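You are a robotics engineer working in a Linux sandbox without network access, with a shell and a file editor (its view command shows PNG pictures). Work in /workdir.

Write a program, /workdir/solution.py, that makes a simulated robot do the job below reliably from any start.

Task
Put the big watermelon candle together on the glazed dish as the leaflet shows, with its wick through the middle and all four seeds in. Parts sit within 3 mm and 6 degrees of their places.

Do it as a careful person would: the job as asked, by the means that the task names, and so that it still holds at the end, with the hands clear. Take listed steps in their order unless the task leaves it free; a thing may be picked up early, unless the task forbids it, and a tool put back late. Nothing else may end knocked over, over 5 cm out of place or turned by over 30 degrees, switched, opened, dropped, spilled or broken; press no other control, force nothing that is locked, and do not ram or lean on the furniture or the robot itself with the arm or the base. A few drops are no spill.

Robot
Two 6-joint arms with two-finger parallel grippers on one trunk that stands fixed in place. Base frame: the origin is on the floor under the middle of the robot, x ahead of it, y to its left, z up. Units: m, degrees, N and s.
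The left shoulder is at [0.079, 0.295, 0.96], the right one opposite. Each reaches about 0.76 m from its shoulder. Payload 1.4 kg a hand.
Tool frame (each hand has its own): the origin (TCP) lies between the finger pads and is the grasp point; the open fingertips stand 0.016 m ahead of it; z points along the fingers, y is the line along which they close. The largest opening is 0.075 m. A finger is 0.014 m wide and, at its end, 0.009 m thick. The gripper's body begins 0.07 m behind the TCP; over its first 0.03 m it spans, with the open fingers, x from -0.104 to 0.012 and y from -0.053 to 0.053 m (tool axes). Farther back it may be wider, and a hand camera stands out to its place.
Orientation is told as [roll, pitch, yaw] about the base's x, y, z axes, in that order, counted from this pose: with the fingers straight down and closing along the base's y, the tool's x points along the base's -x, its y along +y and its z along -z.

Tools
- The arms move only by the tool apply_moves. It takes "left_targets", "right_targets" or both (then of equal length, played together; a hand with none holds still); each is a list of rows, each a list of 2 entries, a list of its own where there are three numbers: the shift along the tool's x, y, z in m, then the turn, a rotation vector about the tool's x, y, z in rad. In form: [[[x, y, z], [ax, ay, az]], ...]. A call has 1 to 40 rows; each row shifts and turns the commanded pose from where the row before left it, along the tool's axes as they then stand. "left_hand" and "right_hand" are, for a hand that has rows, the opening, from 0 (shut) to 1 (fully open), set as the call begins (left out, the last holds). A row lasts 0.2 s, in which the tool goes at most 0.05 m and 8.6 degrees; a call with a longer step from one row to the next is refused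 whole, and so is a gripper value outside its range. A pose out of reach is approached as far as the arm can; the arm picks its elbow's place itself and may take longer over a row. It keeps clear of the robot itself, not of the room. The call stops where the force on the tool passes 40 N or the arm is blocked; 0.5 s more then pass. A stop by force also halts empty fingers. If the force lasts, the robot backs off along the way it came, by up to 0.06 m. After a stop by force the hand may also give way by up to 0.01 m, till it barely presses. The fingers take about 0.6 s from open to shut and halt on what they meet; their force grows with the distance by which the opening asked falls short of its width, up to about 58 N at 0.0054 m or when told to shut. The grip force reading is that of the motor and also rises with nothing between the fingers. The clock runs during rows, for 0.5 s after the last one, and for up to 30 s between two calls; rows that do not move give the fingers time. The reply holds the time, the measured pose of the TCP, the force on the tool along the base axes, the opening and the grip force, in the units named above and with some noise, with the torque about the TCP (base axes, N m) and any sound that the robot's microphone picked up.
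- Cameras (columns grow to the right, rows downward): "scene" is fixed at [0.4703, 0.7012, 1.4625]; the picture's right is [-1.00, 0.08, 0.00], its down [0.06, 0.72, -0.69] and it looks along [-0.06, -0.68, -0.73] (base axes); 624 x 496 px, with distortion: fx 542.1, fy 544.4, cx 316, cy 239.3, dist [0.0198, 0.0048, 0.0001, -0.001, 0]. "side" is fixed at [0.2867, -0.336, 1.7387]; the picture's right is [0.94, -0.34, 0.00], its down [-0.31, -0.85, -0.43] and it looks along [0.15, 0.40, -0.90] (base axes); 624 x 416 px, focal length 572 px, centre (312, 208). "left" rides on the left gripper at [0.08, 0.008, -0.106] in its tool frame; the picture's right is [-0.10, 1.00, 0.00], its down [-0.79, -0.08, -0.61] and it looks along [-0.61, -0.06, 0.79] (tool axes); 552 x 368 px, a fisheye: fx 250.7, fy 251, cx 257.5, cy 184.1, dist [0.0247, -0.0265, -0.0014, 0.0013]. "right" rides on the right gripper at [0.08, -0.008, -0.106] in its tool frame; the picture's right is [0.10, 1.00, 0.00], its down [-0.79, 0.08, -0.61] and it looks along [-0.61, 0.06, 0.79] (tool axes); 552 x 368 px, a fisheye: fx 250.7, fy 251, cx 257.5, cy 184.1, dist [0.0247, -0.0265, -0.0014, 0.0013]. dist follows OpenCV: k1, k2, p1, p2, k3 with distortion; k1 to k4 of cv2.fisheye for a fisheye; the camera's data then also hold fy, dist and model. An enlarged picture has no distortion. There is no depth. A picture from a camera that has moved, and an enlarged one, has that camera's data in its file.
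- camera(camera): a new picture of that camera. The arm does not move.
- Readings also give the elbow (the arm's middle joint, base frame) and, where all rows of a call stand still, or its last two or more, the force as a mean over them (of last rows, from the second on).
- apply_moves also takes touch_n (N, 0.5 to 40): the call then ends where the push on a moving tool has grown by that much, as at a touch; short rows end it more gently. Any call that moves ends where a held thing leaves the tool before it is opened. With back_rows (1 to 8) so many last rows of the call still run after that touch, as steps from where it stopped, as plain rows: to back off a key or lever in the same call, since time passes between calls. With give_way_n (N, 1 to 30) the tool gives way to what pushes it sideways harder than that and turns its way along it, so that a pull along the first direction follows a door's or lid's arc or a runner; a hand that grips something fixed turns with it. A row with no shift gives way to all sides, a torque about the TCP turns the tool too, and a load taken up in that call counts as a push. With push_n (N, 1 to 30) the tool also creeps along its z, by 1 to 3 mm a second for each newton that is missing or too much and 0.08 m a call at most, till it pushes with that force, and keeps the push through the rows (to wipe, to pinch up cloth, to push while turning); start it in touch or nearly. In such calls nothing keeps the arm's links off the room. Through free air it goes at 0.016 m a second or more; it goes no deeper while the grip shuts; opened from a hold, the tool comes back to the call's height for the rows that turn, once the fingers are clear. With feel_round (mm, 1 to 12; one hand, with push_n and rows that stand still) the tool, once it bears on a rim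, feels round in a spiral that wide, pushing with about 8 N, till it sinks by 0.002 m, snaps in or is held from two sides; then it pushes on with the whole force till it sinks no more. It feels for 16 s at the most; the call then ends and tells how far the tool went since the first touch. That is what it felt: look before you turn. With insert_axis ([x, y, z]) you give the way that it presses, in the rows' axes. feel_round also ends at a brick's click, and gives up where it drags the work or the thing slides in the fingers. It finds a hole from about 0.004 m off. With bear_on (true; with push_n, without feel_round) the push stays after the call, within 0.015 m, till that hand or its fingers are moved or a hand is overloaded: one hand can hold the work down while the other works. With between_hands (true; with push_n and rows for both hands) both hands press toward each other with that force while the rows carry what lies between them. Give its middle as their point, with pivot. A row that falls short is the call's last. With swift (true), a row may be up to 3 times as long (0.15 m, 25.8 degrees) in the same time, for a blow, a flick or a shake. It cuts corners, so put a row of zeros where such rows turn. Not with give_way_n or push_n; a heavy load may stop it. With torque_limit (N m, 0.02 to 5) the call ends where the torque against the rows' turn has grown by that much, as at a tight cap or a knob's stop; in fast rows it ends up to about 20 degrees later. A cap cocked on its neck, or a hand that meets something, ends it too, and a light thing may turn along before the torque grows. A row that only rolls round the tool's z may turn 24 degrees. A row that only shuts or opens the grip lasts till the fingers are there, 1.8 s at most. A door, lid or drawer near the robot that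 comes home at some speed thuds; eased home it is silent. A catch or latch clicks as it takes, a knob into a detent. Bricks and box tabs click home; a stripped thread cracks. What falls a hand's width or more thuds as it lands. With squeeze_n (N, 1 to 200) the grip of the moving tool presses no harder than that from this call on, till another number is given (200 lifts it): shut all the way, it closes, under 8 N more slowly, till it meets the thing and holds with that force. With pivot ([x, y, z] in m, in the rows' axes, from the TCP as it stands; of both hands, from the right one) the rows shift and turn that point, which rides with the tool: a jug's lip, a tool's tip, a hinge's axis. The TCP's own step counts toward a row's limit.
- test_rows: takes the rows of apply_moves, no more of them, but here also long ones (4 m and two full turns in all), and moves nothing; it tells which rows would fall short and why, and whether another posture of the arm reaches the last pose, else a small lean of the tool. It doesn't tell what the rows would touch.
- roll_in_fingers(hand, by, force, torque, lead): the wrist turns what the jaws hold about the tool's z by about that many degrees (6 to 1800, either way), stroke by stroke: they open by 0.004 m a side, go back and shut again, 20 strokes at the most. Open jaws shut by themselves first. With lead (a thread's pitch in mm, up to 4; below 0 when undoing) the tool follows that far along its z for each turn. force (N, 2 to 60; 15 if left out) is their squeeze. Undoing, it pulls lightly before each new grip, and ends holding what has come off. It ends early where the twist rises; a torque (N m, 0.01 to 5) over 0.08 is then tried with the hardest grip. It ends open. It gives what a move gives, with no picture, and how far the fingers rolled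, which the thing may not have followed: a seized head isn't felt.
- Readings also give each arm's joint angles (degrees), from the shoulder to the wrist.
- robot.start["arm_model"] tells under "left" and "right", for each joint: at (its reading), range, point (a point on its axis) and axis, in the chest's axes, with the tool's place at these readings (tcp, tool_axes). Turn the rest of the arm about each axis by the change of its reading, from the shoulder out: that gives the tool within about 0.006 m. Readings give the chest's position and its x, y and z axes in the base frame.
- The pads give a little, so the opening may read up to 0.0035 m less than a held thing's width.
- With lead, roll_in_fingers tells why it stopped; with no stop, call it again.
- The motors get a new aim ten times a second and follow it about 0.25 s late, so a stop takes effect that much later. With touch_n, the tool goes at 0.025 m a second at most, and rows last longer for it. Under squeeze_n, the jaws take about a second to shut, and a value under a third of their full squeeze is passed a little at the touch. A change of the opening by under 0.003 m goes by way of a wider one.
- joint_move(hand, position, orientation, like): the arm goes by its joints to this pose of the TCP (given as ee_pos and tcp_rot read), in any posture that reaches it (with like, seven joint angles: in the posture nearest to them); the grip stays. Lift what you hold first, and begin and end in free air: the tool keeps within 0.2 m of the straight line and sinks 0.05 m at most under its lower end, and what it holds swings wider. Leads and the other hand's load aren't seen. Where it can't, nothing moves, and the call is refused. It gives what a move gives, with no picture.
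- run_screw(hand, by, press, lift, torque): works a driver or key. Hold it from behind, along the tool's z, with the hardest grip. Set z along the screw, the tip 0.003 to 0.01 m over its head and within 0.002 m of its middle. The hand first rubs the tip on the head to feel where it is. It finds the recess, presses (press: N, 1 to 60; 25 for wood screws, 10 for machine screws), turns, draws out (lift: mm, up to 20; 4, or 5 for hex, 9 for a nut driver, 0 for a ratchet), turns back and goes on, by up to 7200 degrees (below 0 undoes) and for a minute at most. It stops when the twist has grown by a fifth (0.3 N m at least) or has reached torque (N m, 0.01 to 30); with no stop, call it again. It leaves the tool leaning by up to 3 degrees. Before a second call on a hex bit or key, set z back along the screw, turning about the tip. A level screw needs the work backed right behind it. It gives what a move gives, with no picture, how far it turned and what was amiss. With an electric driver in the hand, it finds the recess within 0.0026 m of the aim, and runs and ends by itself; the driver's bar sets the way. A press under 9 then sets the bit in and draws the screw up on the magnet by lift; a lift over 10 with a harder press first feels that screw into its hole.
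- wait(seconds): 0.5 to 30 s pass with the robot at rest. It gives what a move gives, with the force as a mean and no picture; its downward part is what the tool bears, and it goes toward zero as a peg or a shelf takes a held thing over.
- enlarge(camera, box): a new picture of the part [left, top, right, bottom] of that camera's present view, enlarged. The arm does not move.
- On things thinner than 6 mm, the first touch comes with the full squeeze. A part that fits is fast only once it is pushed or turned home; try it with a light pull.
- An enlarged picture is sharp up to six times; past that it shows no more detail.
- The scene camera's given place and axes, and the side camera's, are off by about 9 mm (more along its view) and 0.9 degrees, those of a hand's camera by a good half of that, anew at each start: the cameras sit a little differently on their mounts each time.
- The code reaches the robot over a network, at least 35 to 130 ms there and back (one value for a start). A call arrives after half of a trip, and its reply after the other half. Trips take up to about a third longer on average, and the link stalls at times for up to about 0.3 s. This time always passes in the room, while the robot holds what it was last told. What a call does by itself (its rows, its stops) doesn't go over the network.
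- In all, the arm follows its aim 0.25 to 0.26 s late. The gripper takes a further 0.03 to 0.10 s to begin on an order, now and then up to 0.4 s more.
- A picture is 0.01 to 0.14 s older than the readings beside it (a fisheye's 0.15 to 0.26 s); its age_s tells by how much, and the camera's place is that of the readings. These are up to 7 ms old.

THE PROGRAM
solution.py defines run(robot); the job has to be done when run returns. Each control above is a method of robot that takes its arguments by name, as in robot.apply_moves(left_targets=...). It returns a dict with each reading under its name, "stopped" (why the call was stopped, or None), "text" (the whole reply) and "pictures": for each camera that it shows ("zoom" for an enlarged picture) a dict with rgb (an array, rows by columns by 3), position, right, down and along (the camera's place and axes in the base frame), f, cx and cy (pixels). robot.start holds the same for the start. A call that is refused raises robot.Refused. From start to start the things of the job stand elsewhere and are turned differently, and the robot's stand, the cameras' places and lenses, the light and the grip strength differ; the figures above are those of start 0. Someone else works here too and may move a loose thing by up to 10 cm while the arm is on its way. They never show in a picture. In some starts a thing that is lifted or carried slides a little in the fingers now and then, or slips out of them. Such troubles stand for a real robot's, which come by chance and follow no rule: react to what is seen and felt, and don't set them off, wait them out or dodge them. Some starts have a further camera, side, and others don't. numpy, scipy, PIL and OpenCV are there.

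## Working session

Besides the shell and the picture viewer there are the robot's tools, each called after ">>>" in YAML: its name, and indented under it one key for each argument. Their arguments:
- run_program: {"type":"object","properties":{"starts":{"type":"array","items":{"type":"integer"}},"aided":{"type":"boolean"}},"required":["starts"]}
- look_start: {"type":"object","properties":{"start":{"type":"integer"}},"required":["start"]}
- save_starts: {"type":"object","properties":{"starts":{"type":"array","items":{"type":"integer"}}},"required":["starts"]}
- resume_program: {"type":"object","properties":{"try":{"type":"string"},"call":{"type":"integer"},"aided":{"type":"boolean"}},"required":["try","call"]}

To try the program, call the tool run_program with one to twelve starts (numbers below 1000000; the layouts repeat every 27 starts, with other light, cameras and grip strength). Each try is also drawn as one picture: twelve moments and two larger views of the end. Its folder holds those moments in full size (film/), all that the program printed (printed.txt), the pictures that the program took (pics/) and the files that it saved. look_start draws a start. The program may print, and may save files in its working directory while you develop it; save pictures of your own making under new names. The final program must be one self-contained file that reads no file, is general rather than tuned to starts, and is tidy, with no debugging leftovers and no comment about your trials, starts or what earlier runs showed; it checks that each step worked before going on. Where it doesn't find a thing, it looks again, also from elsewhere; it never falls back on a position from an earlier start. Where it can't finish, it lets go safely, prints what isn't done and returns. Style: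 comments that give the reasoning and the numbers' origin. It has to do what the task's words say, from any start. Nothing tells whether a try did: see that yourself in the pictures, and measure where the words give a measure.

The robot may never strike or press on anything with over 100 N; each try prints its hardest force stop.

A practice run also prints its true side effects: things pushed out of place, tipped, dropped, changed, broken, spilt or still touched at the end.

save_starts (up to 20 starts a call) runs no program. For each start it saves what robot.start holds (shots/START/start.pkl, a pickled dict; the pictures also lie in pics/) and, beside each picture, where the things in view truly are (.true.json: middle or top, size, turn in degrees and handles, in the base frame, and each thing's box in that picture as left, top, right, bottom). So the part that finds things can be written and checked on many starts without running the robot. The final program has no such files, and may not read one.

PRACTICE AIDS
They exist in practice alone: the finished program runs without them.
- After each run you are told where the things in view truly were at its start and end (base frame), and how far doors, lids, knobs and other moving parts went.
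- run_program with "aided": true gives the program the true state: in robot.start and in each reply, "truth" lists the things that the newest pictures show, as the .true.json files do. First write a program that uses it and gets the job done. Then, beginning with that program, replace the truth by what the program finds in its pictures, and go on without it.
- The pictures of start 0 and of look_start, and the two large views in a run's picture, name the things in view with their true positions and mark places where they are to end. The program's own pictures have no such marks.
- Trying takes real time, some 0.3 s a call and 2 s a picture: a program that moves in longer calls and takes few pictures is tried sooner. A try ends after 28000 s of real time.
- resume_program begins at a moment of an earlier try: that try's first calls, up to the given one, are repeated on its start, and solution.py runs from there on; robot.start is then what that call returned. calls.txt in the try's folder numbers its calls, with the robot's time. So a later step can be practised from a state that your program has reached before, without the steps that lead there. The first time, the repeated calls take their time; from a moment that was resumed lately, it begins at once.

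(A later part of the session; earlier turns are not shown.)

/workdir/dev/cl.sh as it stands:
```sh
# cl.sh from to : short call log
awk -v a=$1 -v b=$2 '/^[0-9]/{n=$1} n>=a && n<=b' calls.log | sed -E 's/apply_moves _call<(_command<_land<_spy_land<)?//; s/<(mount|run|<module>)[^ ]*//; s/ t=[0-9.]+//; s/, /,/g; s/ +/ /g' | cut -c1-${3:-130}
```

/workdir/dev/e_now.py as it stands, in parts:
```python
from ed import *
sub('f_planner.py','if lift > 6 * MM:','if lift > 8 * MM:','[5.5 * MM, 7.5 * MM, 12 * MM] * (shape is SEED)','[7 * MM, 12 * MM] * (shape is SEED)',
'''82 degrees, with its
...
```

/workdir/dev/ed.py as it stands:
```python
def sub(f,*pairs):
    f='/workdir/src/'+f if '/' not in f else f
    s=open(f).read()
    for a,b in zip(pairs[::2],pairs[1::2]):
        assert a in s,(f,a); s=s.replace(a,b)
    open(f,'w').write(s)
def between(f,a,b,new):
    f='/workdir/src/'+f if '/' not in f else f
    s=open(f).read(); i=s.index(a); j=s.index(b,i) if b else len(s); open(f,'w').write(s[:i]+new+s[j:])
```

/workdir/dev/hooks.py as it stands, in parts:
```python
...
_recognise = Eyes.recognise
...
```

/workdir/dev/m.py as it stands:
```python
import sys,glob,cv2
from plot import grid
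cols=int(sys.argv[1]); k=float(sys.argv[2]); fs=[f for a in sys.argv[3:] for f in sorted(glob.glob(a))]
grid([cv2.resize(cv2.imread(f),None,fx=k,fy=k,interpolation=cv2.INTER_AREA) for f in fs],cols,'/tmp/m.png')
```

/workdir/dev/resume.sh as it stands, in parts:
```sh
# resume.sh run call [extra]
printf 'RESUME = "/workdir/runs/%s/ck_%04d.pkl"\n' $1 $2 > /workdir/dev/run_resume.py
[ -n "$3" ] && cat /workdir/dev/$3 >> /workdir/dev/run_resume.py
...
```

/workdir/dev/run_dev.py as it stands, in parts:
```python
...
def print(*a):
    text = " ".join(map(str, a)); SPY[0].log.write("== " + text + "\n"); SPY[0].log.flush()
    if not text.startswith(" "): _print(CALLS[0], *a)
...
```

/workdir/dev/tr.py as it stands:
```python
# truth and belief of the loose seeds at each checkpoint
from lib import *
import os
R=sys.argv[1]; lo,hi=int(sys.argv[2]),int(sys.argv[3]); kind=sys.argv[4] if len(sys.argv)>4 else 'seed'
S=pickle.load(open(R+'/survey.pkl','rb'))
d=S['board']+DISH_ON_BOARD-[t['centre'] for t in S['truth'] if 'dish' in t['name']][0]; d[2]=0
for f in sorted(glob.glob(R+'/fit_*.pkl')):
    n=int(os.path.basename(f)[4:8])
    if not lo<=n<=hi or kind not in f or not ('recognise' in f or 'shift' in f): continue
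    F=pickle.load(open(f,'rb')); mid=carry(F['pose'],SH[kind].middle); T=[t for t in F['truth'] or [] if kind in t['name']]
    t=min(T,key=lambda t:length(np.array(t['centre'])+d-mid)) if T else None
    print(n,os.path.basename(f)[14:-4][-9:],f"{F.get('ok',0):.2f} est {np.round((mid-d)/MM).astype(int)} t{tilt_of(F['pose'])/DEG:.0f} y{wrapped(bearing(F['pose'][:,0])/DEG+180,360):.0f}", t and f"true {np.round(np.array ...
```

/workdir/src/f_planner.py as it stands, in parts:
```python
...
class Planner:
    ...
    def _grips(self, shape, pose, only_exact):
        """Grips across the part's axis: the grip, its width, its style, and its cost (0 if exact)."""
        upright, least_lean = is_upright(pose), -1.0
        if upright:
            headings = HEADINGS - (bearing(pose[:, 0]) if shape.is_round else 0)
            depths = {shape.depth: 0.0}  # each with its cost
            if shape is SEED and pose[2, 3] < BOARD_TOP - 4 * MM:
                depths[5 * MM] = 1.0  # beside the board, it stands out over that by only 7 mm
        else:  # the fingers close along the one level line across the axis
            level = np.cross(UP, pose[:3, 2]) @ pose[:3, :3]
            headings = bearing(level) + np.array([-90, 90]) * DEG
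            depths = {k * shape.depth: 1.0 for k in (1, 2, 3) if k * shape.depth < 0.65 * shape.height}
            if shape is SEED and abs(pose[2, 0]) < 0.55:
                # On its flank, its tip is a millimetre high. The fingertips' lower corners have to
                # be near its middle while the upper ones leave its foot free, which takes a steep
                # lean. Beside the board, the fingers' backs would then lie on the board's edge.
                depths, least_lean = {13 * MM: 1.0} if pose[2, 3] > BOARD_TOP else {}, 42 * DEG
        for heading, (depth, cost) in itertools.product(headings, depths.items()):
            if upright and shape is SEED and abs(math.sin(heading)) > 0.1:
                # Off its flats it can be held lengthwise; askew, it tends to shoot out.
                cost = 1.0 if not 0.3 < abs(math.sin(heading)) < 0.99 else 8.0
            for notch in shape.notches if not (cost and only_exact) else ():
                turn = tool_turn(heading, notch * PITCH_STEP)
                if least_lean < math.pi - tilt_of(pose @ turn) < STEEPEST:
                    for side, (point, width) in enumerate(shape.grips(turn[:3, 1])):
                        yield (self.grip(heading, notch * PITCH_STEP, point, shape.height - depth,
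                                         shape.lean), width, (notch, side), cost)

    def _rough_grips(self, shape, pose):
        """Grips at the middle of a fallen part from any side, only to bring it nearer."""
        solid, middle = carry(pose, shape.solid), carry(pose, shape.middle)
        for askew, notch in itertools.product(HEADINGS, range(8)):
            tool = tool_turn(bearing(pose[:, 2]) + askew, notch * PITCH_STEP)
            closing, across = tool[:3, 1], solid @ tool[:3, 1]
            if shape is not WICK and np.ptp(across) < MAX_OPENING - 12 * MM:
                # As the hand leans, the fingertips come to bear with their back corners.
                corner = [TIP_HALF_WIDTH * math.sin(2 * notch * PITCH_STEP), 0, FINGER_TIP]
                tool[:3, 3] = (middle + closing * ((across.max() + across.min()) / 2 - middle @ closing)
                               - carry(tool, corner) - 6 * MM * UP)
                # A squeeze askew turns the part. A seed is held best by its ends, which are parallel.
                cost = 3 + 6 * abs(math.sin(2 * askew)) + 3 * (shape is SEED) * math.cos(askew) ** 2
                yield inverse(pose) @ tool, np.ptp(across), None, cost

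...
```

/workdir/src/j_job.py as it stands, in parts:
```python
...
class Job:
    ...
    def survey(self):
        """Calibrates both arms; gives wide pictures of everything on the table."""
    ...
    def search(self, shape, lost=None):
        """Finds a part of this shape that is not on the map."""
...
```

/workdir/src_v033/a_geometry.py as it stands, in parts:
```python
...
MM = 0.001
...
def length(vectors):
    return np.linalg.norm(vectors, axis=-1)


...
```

```bash
cd /workdir; cat > /tmp/e7.py <<'E'
import sys; sys.path.insert(0,'/workdir/dev')
from ed import *
sub('f_planner.py','3 + 6 * abs(math.sin(2 * askew)) + 3','3 + 12 * abs(math.sin(2 * askew)) + 3','{13 * MM: 1.0} if','{13 * MM: 4.0} if')
E
python3 /tmp/e7.py; cd dev; cat > drops.py <<'E'
from lib import *
import os,re
for R in sorted(glob.glob('../runs/0[23]*')):
    if not os.path.exists(R+'/calls.log') or not os.path.exists(R+'/survey.pkl') or R[8:11] in('035','036','037'): continue
    log=open(R+'/calls.log').read().split('\n'); S=pickle.load(open(R+'/survey.pkl','rb')); dish=np.array([t['centre'] for t in S['truth'] if 'dish' in t['name']][0])
    n=0; take=None
    for l in log:
        if re.match(r'\d',l):
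            n=int(l.split()[0]); last=l
            if 'open_to<take' in l: take=l
        if 'slipped out' in l:
            kind=l.split()[2]; p=lambda l:np.array(eval(re.search(r'p=(\[.*?\])',l).group(1))); t=lambda l:float(re.search(r' t=([\d.]+)',l).group(1))
            fs=[f for f in sorted(glob.glob(R+f'/fit_*{kind}_recognise.pkl')) if int(os.path.basename(f)[4:8])>n]
            F=pickle.load(open(fs[0],'rb')) if fs else None
            T=[x for x in F['truth'] if kind in x['name']] if F and F['truth'] else []
            c=min((np.array(x['centre']) for x in T),key=lambda c:length(c-p(last))) if T else None
            print(os.path.basename(R),n,kind,'taken r=%.0f'%(length((p(take)-dish)[:2])/MM),'stop r=%.0f h=%.0f'%(length((p(last)-dish)[:2])/MM,(p(last)[2]-p(take)[2])/MM),'landed r=%s'%(c is not None and round(length((c-dish)[:2])/MM)),'moved %s'%(c is not None and round(length((c-p(take))[:2])/MM)), re.search(r'stopped in row \d+|$',last).group(0), re.search(r'n=\d+',last).group(0))
E
export OMP_NUM_THREADS=1; python3 drops.py
```

```text
Traceback (most recent call last):
  File "/workdir/dev/drops.py", line 16, in <module>
    c=min((np.array(x['centre']) for x in T),key=lambda c:length(c-p(last))) if T else None
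      ~~~^^^^^^^^^^^^^^^^^^^^^^^^^^^^^^^^^^^^^^^^^^^^^^^^^^^^^^^^^^^^^^^^^^^
  File "/workdir/dev/drops.py", line 16, in <lambda>
    c=min((np.array(x['centre']) for x in T),key=lambda c:length(c-p(last))) if T else None
                                                                   ~^^^^^^
  File "/workdir/dev/drops.py", line 12, in <lambda>
    kind=l.split()[2]; p=lambda l:np.array(eval(re.search(r'p=(\[.*?\])',l).group(1))); t=lambda l:float(re.search(r' t=([\d.]+)',l).group(1))
                                                ^^^^^^^^^^^^^^^^^^^^^^^^^^^^^^^^^
AttributeError: 'NoneType' object has no attribute 'group'
```

```bash
cd /workdir/dev; sed -i "s/n=int(l.split()\[0\]); last=l/n=int(l.split()[0]); last=l if ' p=' in l else last/; s/n=0; take=None/n=0; take=last=None/" drops.py; export OMP_NUM_THREADS=1; python3 drops.py
```

```text
023_start5 160 heart taken r=190 stop r=189 h=34 landed r=184 moved 6 stopped in row 7 n=7
023_start6 158 heart taken r=230 stop r=231 h=17 landed r=228 moved 4 stopped in row 10 n=15
031_start7 377 seed taken r=201 stop r=204 h=77 landed r=18 moved 191 stopped in row 8 n=8
032_start41 150 heart taken r=425 stop r=423 h=93 landed r=422 moved 29 stopped in row 10 n=10
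032_start52 66 rind taken r=234 stop r=158 h=58 landed r=163 moved 80 stopped in row 7 n=16
033_start55 143 heart taken r=164 stop r=164 h=20 landed r=165 moved 4 stopped in row 12 n=13
034_start28 64 rind taken r=289 stop r=289 h=46 landed r=282 moved 17 stopped in row 8 n=8
034_start28 126 pith taken r=134 stop r=140 h=35 landed r=143 moved 50 stopped in row 8 n=8
034_start70 148 heart taken r=350 stop r=36 h=105 landed r=126 moved 224 stopped in row 18 n=20
```

```bash
cd /workdir/runs/034_start64; sh ../../dev/cl.sh 462 484 140 | grep -v "camera\|enlarge" | cut -c1-120; cd ../034_start28; echo; sh ../../dev/cl.sh 268 300 140 | grep -v "^ turn"; cd ../../dev;  python3 tr.py ../runs/034_start28 255 330
```

```text
462 sink<_swing_in left n=8 p=[0.4935,-0.0374,0.8398] F=[4.3,-2.4,-0.7] w=0.0069 g=36.1 
 turn 0.0 0.7 0.0 0.0 0.0 0.0 miss -0.01 -0.29 -0.31 0.01 0.01 0.01 mm [ 1.6 -1.2 4.3]
== short 1.4 [-0.2 -0.4 1.4 0.9 1. -0.2]
463 open_to<withdraw<let_go<put<move_one left n=3 p=[0.4932,-0.0375,0.8406] F=[-5.7,4.1,-2.5] w=0.0162 g=0.0 
464 step<rise left n=14 p=[0.4913,-0.0358,0.8616] F=[-0.5,0.5,-0.5] w=0.0162 g=0.2 
 turn 0.0 -3.0 1.5 0.0 0.0 -0.2 miss 0.00 -0.35 0.22 0.31 0.01 -0.15 mm [-1.2 1.1 1.7]
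== seed ('0.95',array([ 0.3,-0.8, 0. , 0. ,-0. , 3.2]))
466 open_to<views<check_seats<finish_off<advance left n=3 p=[0.4913,-0.0357,0.8615] F=[-3.2,2.7,-1.0] w=0.0753 g=0.1 
467 glide<_travel left n=7 p=[0.4909,-0.0351,0.8779] F=[2.2,-1.4,0.2] w=0.0753 g=0.1 
 turn 0.0 -0.1 -3.2 3.3 -0.0 0.0 miss 0.02 -0.14 -0.05 0.31 -0.06 0.09 mm [-0.7 0.5 1.2]
468 glide<_travel left n=10 p=[0.4617,-0.0136,0.8915] F=[1.2,-0.2,-0.3] w=0.0753 g=0.0 
 turn -0.4 -4.5 4.4 6.7 6.3 18.5 miss -0.05 0.21 -0.69 -0.08 0.05 -0.13 mm [ 2.2 -1.9 1.7]
== heart ('0.95',array([-0.9, 0.7, 0.1,-0.1,-0. , 0.2]))
471 joint_move take_aim<centre<finish_off<advance<_spy_advance<build 
472 open_to<centre<finish_off<advance<_spy_advance left n=3 p=[0.4618,-0.0134,0.8912] F=[0.1,0.2,-0.1] w=0.0753 g=0.1 
473 glide<_travel left n=29 p=[0.4819,-0.0203,0.8764] F=[3.5,-4.4,0.8] w=0.0753 g=0.1 
 turn -9.1 4.9 -1.6 8.2 12.9 -111.1 miss 0.05 0.26 -0.79 0.07 0.14 0.05 mm [ 2.3 -1.2 1.8]
474 glide<_travel left n=7 p=[0.4807,-0.0198,0.8592] F=[2.4,-1.8,-0.9] w=0.0753 g=0.1 
 turn -0.1 0.1 3.6 -3.2 -0.1 -0.0 miss 0.10 0.15 -0.24 -0.15 -0.15 -0.09 mm [ 1.3 -0.6 -0.2]
476 step<settle left n=21 p=[0.4783,-0.0194,0.822] F=[3.4,-4.0,0.3] w=0.0753 g=0.1 
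 turn 0.0 0.0 8.1 -8.8 -0.7 -0.7 miss 0.04 0.40 -0.38 0.08 -0.19 0.07 mm [ 0.3 -0.5 -1.9]
477 step<settle left n=14 p=[0.4784,-0.0197,0.8272] F=[-3.3,2.6,-1.4] w=0.0753 g=0.0 
 turn 0.0 0.7 0.0 0.0 0.0 1.2 miss -0.02 -0.46 0.10 -0.06 -0.01 0.12 mm [ 0.4 -0.7 3.6]
478 step<settle left n=12 p=[0.478,-0.0194,0.8258] F=[0.5,-0.3,0.0] w=0.0753 g=0.1 
 turn 0.0 0.7 0.0 0.0 0.7 -0.7 miss -0.06 -0.34 0.18 -0.05 -0.06 -0.03 mm [-0.4 -0.6 2. ]
479 step<settle left n=12 p=[0.4781,-0.0179,0.8235] F=[-3.3,4.3,-1.0] w=0.0753 g=0.1 
 turn 0.0 0.7 0.0 0.0 0.7 -0.7 miss 0.01 -0.02 0.21 -0.06 0.26 0.01 mm [-0. 1.1 -0.4]
480 step<settle left n=12 p=[0.4781,-0.0174,0.8221] F=[-2.8,3.5,-0.7] w=0.0753 g=0.1 
 turn 0.0 0.0 0.0 0.0 -0.7 -0.8 miss 0.09 0.03 0.21 -0.04 0.16 -0.09 mm [ 0.2 1.6 -1. ]
481 step<settle left n=12 p=[0.4774,-0.0175,0.8188] F=[-1.1,0.1,-0.5] w=0.0753 g=0.0 
 turn 0.0 0.7 0.0 0.0 -0.7 -0.7 miss 0.08 0.62 -0.07 0.03 -0.16 -0.16 mm [-0.7 1.1 -5.3]
482 step<settle left n=12 p=[0.4792,-0.0192,0.8276] F=[0.4,-0.4,0.4] w=0.0753 g=0.0 
 turn 0.0 0.7 0.0 0.0 0.0 0.7 miss 0.01 -0.39 -0.04 -0.03 -0.01 -0.04 mm [ 0.9 -0.9 3.6]
== the left arm does not come to its aim
483 joint_move take_aim<recover<advance<_spy_advance<build 
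484 open_to<withdraw<recover<advance<_spy_advance left n=3 p=[0.4788,-0.0196,0.8277] F=[-1.1,0.6,0.1] w=0.0753 g=0.0 

268 glide<_travel right n=32 p=[0.3091,0.0211,0.8486] F=[0.1,-0.1,-0.2] w=0.0072 g=30.1 
269 glide<_travel right n=14 p=[0.3628,0.091,0.8511] F=[-2.1,-3.0,-1.6] w=0.0072 g=30.3 
270 enlarge zoom<_line_up<put<move_one<_spy_move<advance 
271 step<settle right n=16 p=[0.3645,0.0925,0.8518] F=[1.8,2.5,0.7] w=0.0072 g=29.9 
272 step<settle right n=12 p=[0.3647,0.092,0.8492] F=[0.6,-0.2,-0.1] w=0.0072 g=30.5 
273 step<settle right n=12 p=[0.365,0.092,0.8497] F=[1.2,2.8,0.0] w=0.0072 g=30.6 
274 step<settle right n=12 p=[0.3645,0.0922,0.8501] F=[0.8,1.3,-0.2] w=0.0072 g=30.6 
275 sink<_swing_in right n=10 p=[0.3637,0.0912,0.8454] F=[-1.4,-3.2,-1.1] w=0.0072 g=30.1 
276 sink<_swing_in right n=8 p=[0.3627,0.0907,0.8403] F=[-0.7,-0.3,-0.9] w=0.0072 g=30.5 
== short 0.4 [-0.9 -0.7 0.4 -0.9 0.8 1.8]
277 open_to<withdraw<let_go<put<move_one right n=3 p=[0.3628,0.0907,0.8405] F=[0.6,0.5,-0.2] w=0.0165 g=0.0 
278 step<rise right n=13 p=[0.3623,0.0903,0.8559] F=[0.4,0.5,-0.8] w=0.0165 g=0.0 
279 enlarge zoom<check_seats<move_one<_spy_move<advance<_spy_advance 
== seed None
280 open_to<views<check_seats<move_one<_spy_move right n=3 p=[0.3622,0.0904,0.8559] F=[-0.6,0.2,-0.7] w=0.0752 g=0.1 
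281 glide<_travel right n=18 p=[0.3682,0.0633,0.916] F=[1.7,1.9,0.6] w=0.0752 g=0.1 
282 camera look<look<check_seats<move_one<_spy_move<advance 
283 enlarge zoom<check_seats<move_one<_spy_move<advance<_spy_advance 
== seed ('0.67',array([-1.3, 2.5, 0. ,-0. ,-0. , 9.2]))
284 glide<_travel right n=18 p=[0.3472,0.0765,0.9174] F=[1.9,2.8,0.5] w=0.0752 g=0.0 
285 camera look<look<check_seats<move_one<_spy_move<advance 
286 enlarge zoom<check_seats<move_one<_spy_move<advance<_spy_advance 
== seed None
287 open_to<views<check_seats<move_one<_spy_move left n=3 p=[0.289,0.3811,1.0028] F=[0.8,0.0,0.9] w=0.0753 g=0.1 
288 glide<_travel right n=25 p=[0.2871,-0.3812,1.004] F=[0.3,0.1,-0.2] w=0.0752 g=0.0 
289 glide<_travel left n=19 p=[0.3717,0.0868,0.9162] F=[-1.7,0.8,0.7] w=0.0753 g=0.0 
290 camera look<look<check_seats<move_one<_spy_move<advance 
291 enlarge zoom<check_seats<move_one<_spy_move<advance<_spy_advance 
== seed None
== not in place: seed
292 joint_move take_aim<recover<advance<_spy_advance<build 
293 open_to<withdraw<recover<advance<_spy_advance left n=3 p=[0.3717,0.0866,0.9161] F=[0.2,-0.1,0.0] w=0.0753 g=0.1 
294 joint_move take_aim<recover<advance<_spy_advance<build 
295 glide<_travel left n=17 p=[0.3865,0.0752,0.8974] F=[-0.5,-0.4,0.0] w=0.0753 g=0.1 
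296 camera look<look<check_seats<advance<_spy_advance<build 
297 enlarge zoom<check_seats<advance<_spy_advance<build 
== wick ('1.00',array([-0.7,-0.6,-0. , 0.2, 0.2,-0. ]))
== heart ('0.70',array([ 0.1,-0.5, 0. ,-0.2, 0. ,-0.2]))
== move seed
298 joint_move take_aim<take<move_one<_spy_move<advance<_spy_advance 
299 open_to<take<move_one<_spy_move<advance left n=3 p=[0.3863,0.0751,0.8974] F=[-0.3,0.5,0.3] w=0.0315 g=0.1 
300 glide<_travel left n=21 p=[0.3696,0.09,0.8668] F=[-0.4,0.4,0.0] w=0.0315 g=0.0 
255 recognise 0.76 est [ 307 -212  747] t0 y-76 true [ 307 -213  747] t0 y-77
266 eed_shift 0.00 est [ 346 -166  766] t1 y9 true [ 346 -166  767] t1 y10
270 eed_shift 0.00 est [372  87 832] t0 y150 true [372  87 834] t5 y150
310 eed_shift 0.00 est [371  88 836] t3 y149 true [371  89 836] t1 y149
314 eed_shift 0.00 est [371  87 832] t0 y150 true [371  88 832] t1 y151
```

```bash
cd /workdir/dev; R=../runs/034_start28; python3 m.py 4 0.9 "$R/fit_0279*seed*.jpg" "$R/fit_0283*seed*.jpg" "$R/fit_0286*seed*.jpg" "$R/fit_0291*seed*.jpg" "$R/fit_030[0-9]*seed__refit.jpg" "$R/fit_032[0-9]*seed_seated*.jpg"; python3 - <<'E'
import pickle,glob
for f in sorted(glob.glob('/workdir/runs/034_start28/fit_02[789]*seed_seated_fit.pkl')):
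    F=pickle.load(open(f,'rb')); print(f[-35:],[(t['centre'],t['yaw'],t['tilt']) for t in F['truth'] if t['centre'][2]>.785 and ('seed' in t['name'] or 'heart' in t['name'])])
E
```

```text
8/fit_0279_1539_seed_seated_fit.pkl [([0.387, 0.079, 0.789], 105.0, 0), ([0.37, 0.089, 0.819], 150.0, 18)]
8/fit_0283_1544_seed_seated_fit.pkl [([0.387, 0.079, 0.789], 105.0, 0), ([0.37, 0.089, 0.819], 150.0, 18)]
8/fit_0286_1549_seed_seated_fit.pkl [([0.387, 0.079, 0.789], 105.0, 0), ([0.37, 0.089, 0.819], 150.0, 18)]
8/fit_0291_1554_seed_seated_fit.pkl [([0.387, 0.079, 0.789], 105.0, 0), ([0.37, 0.089, 0.819], 150.0, 18)]
```

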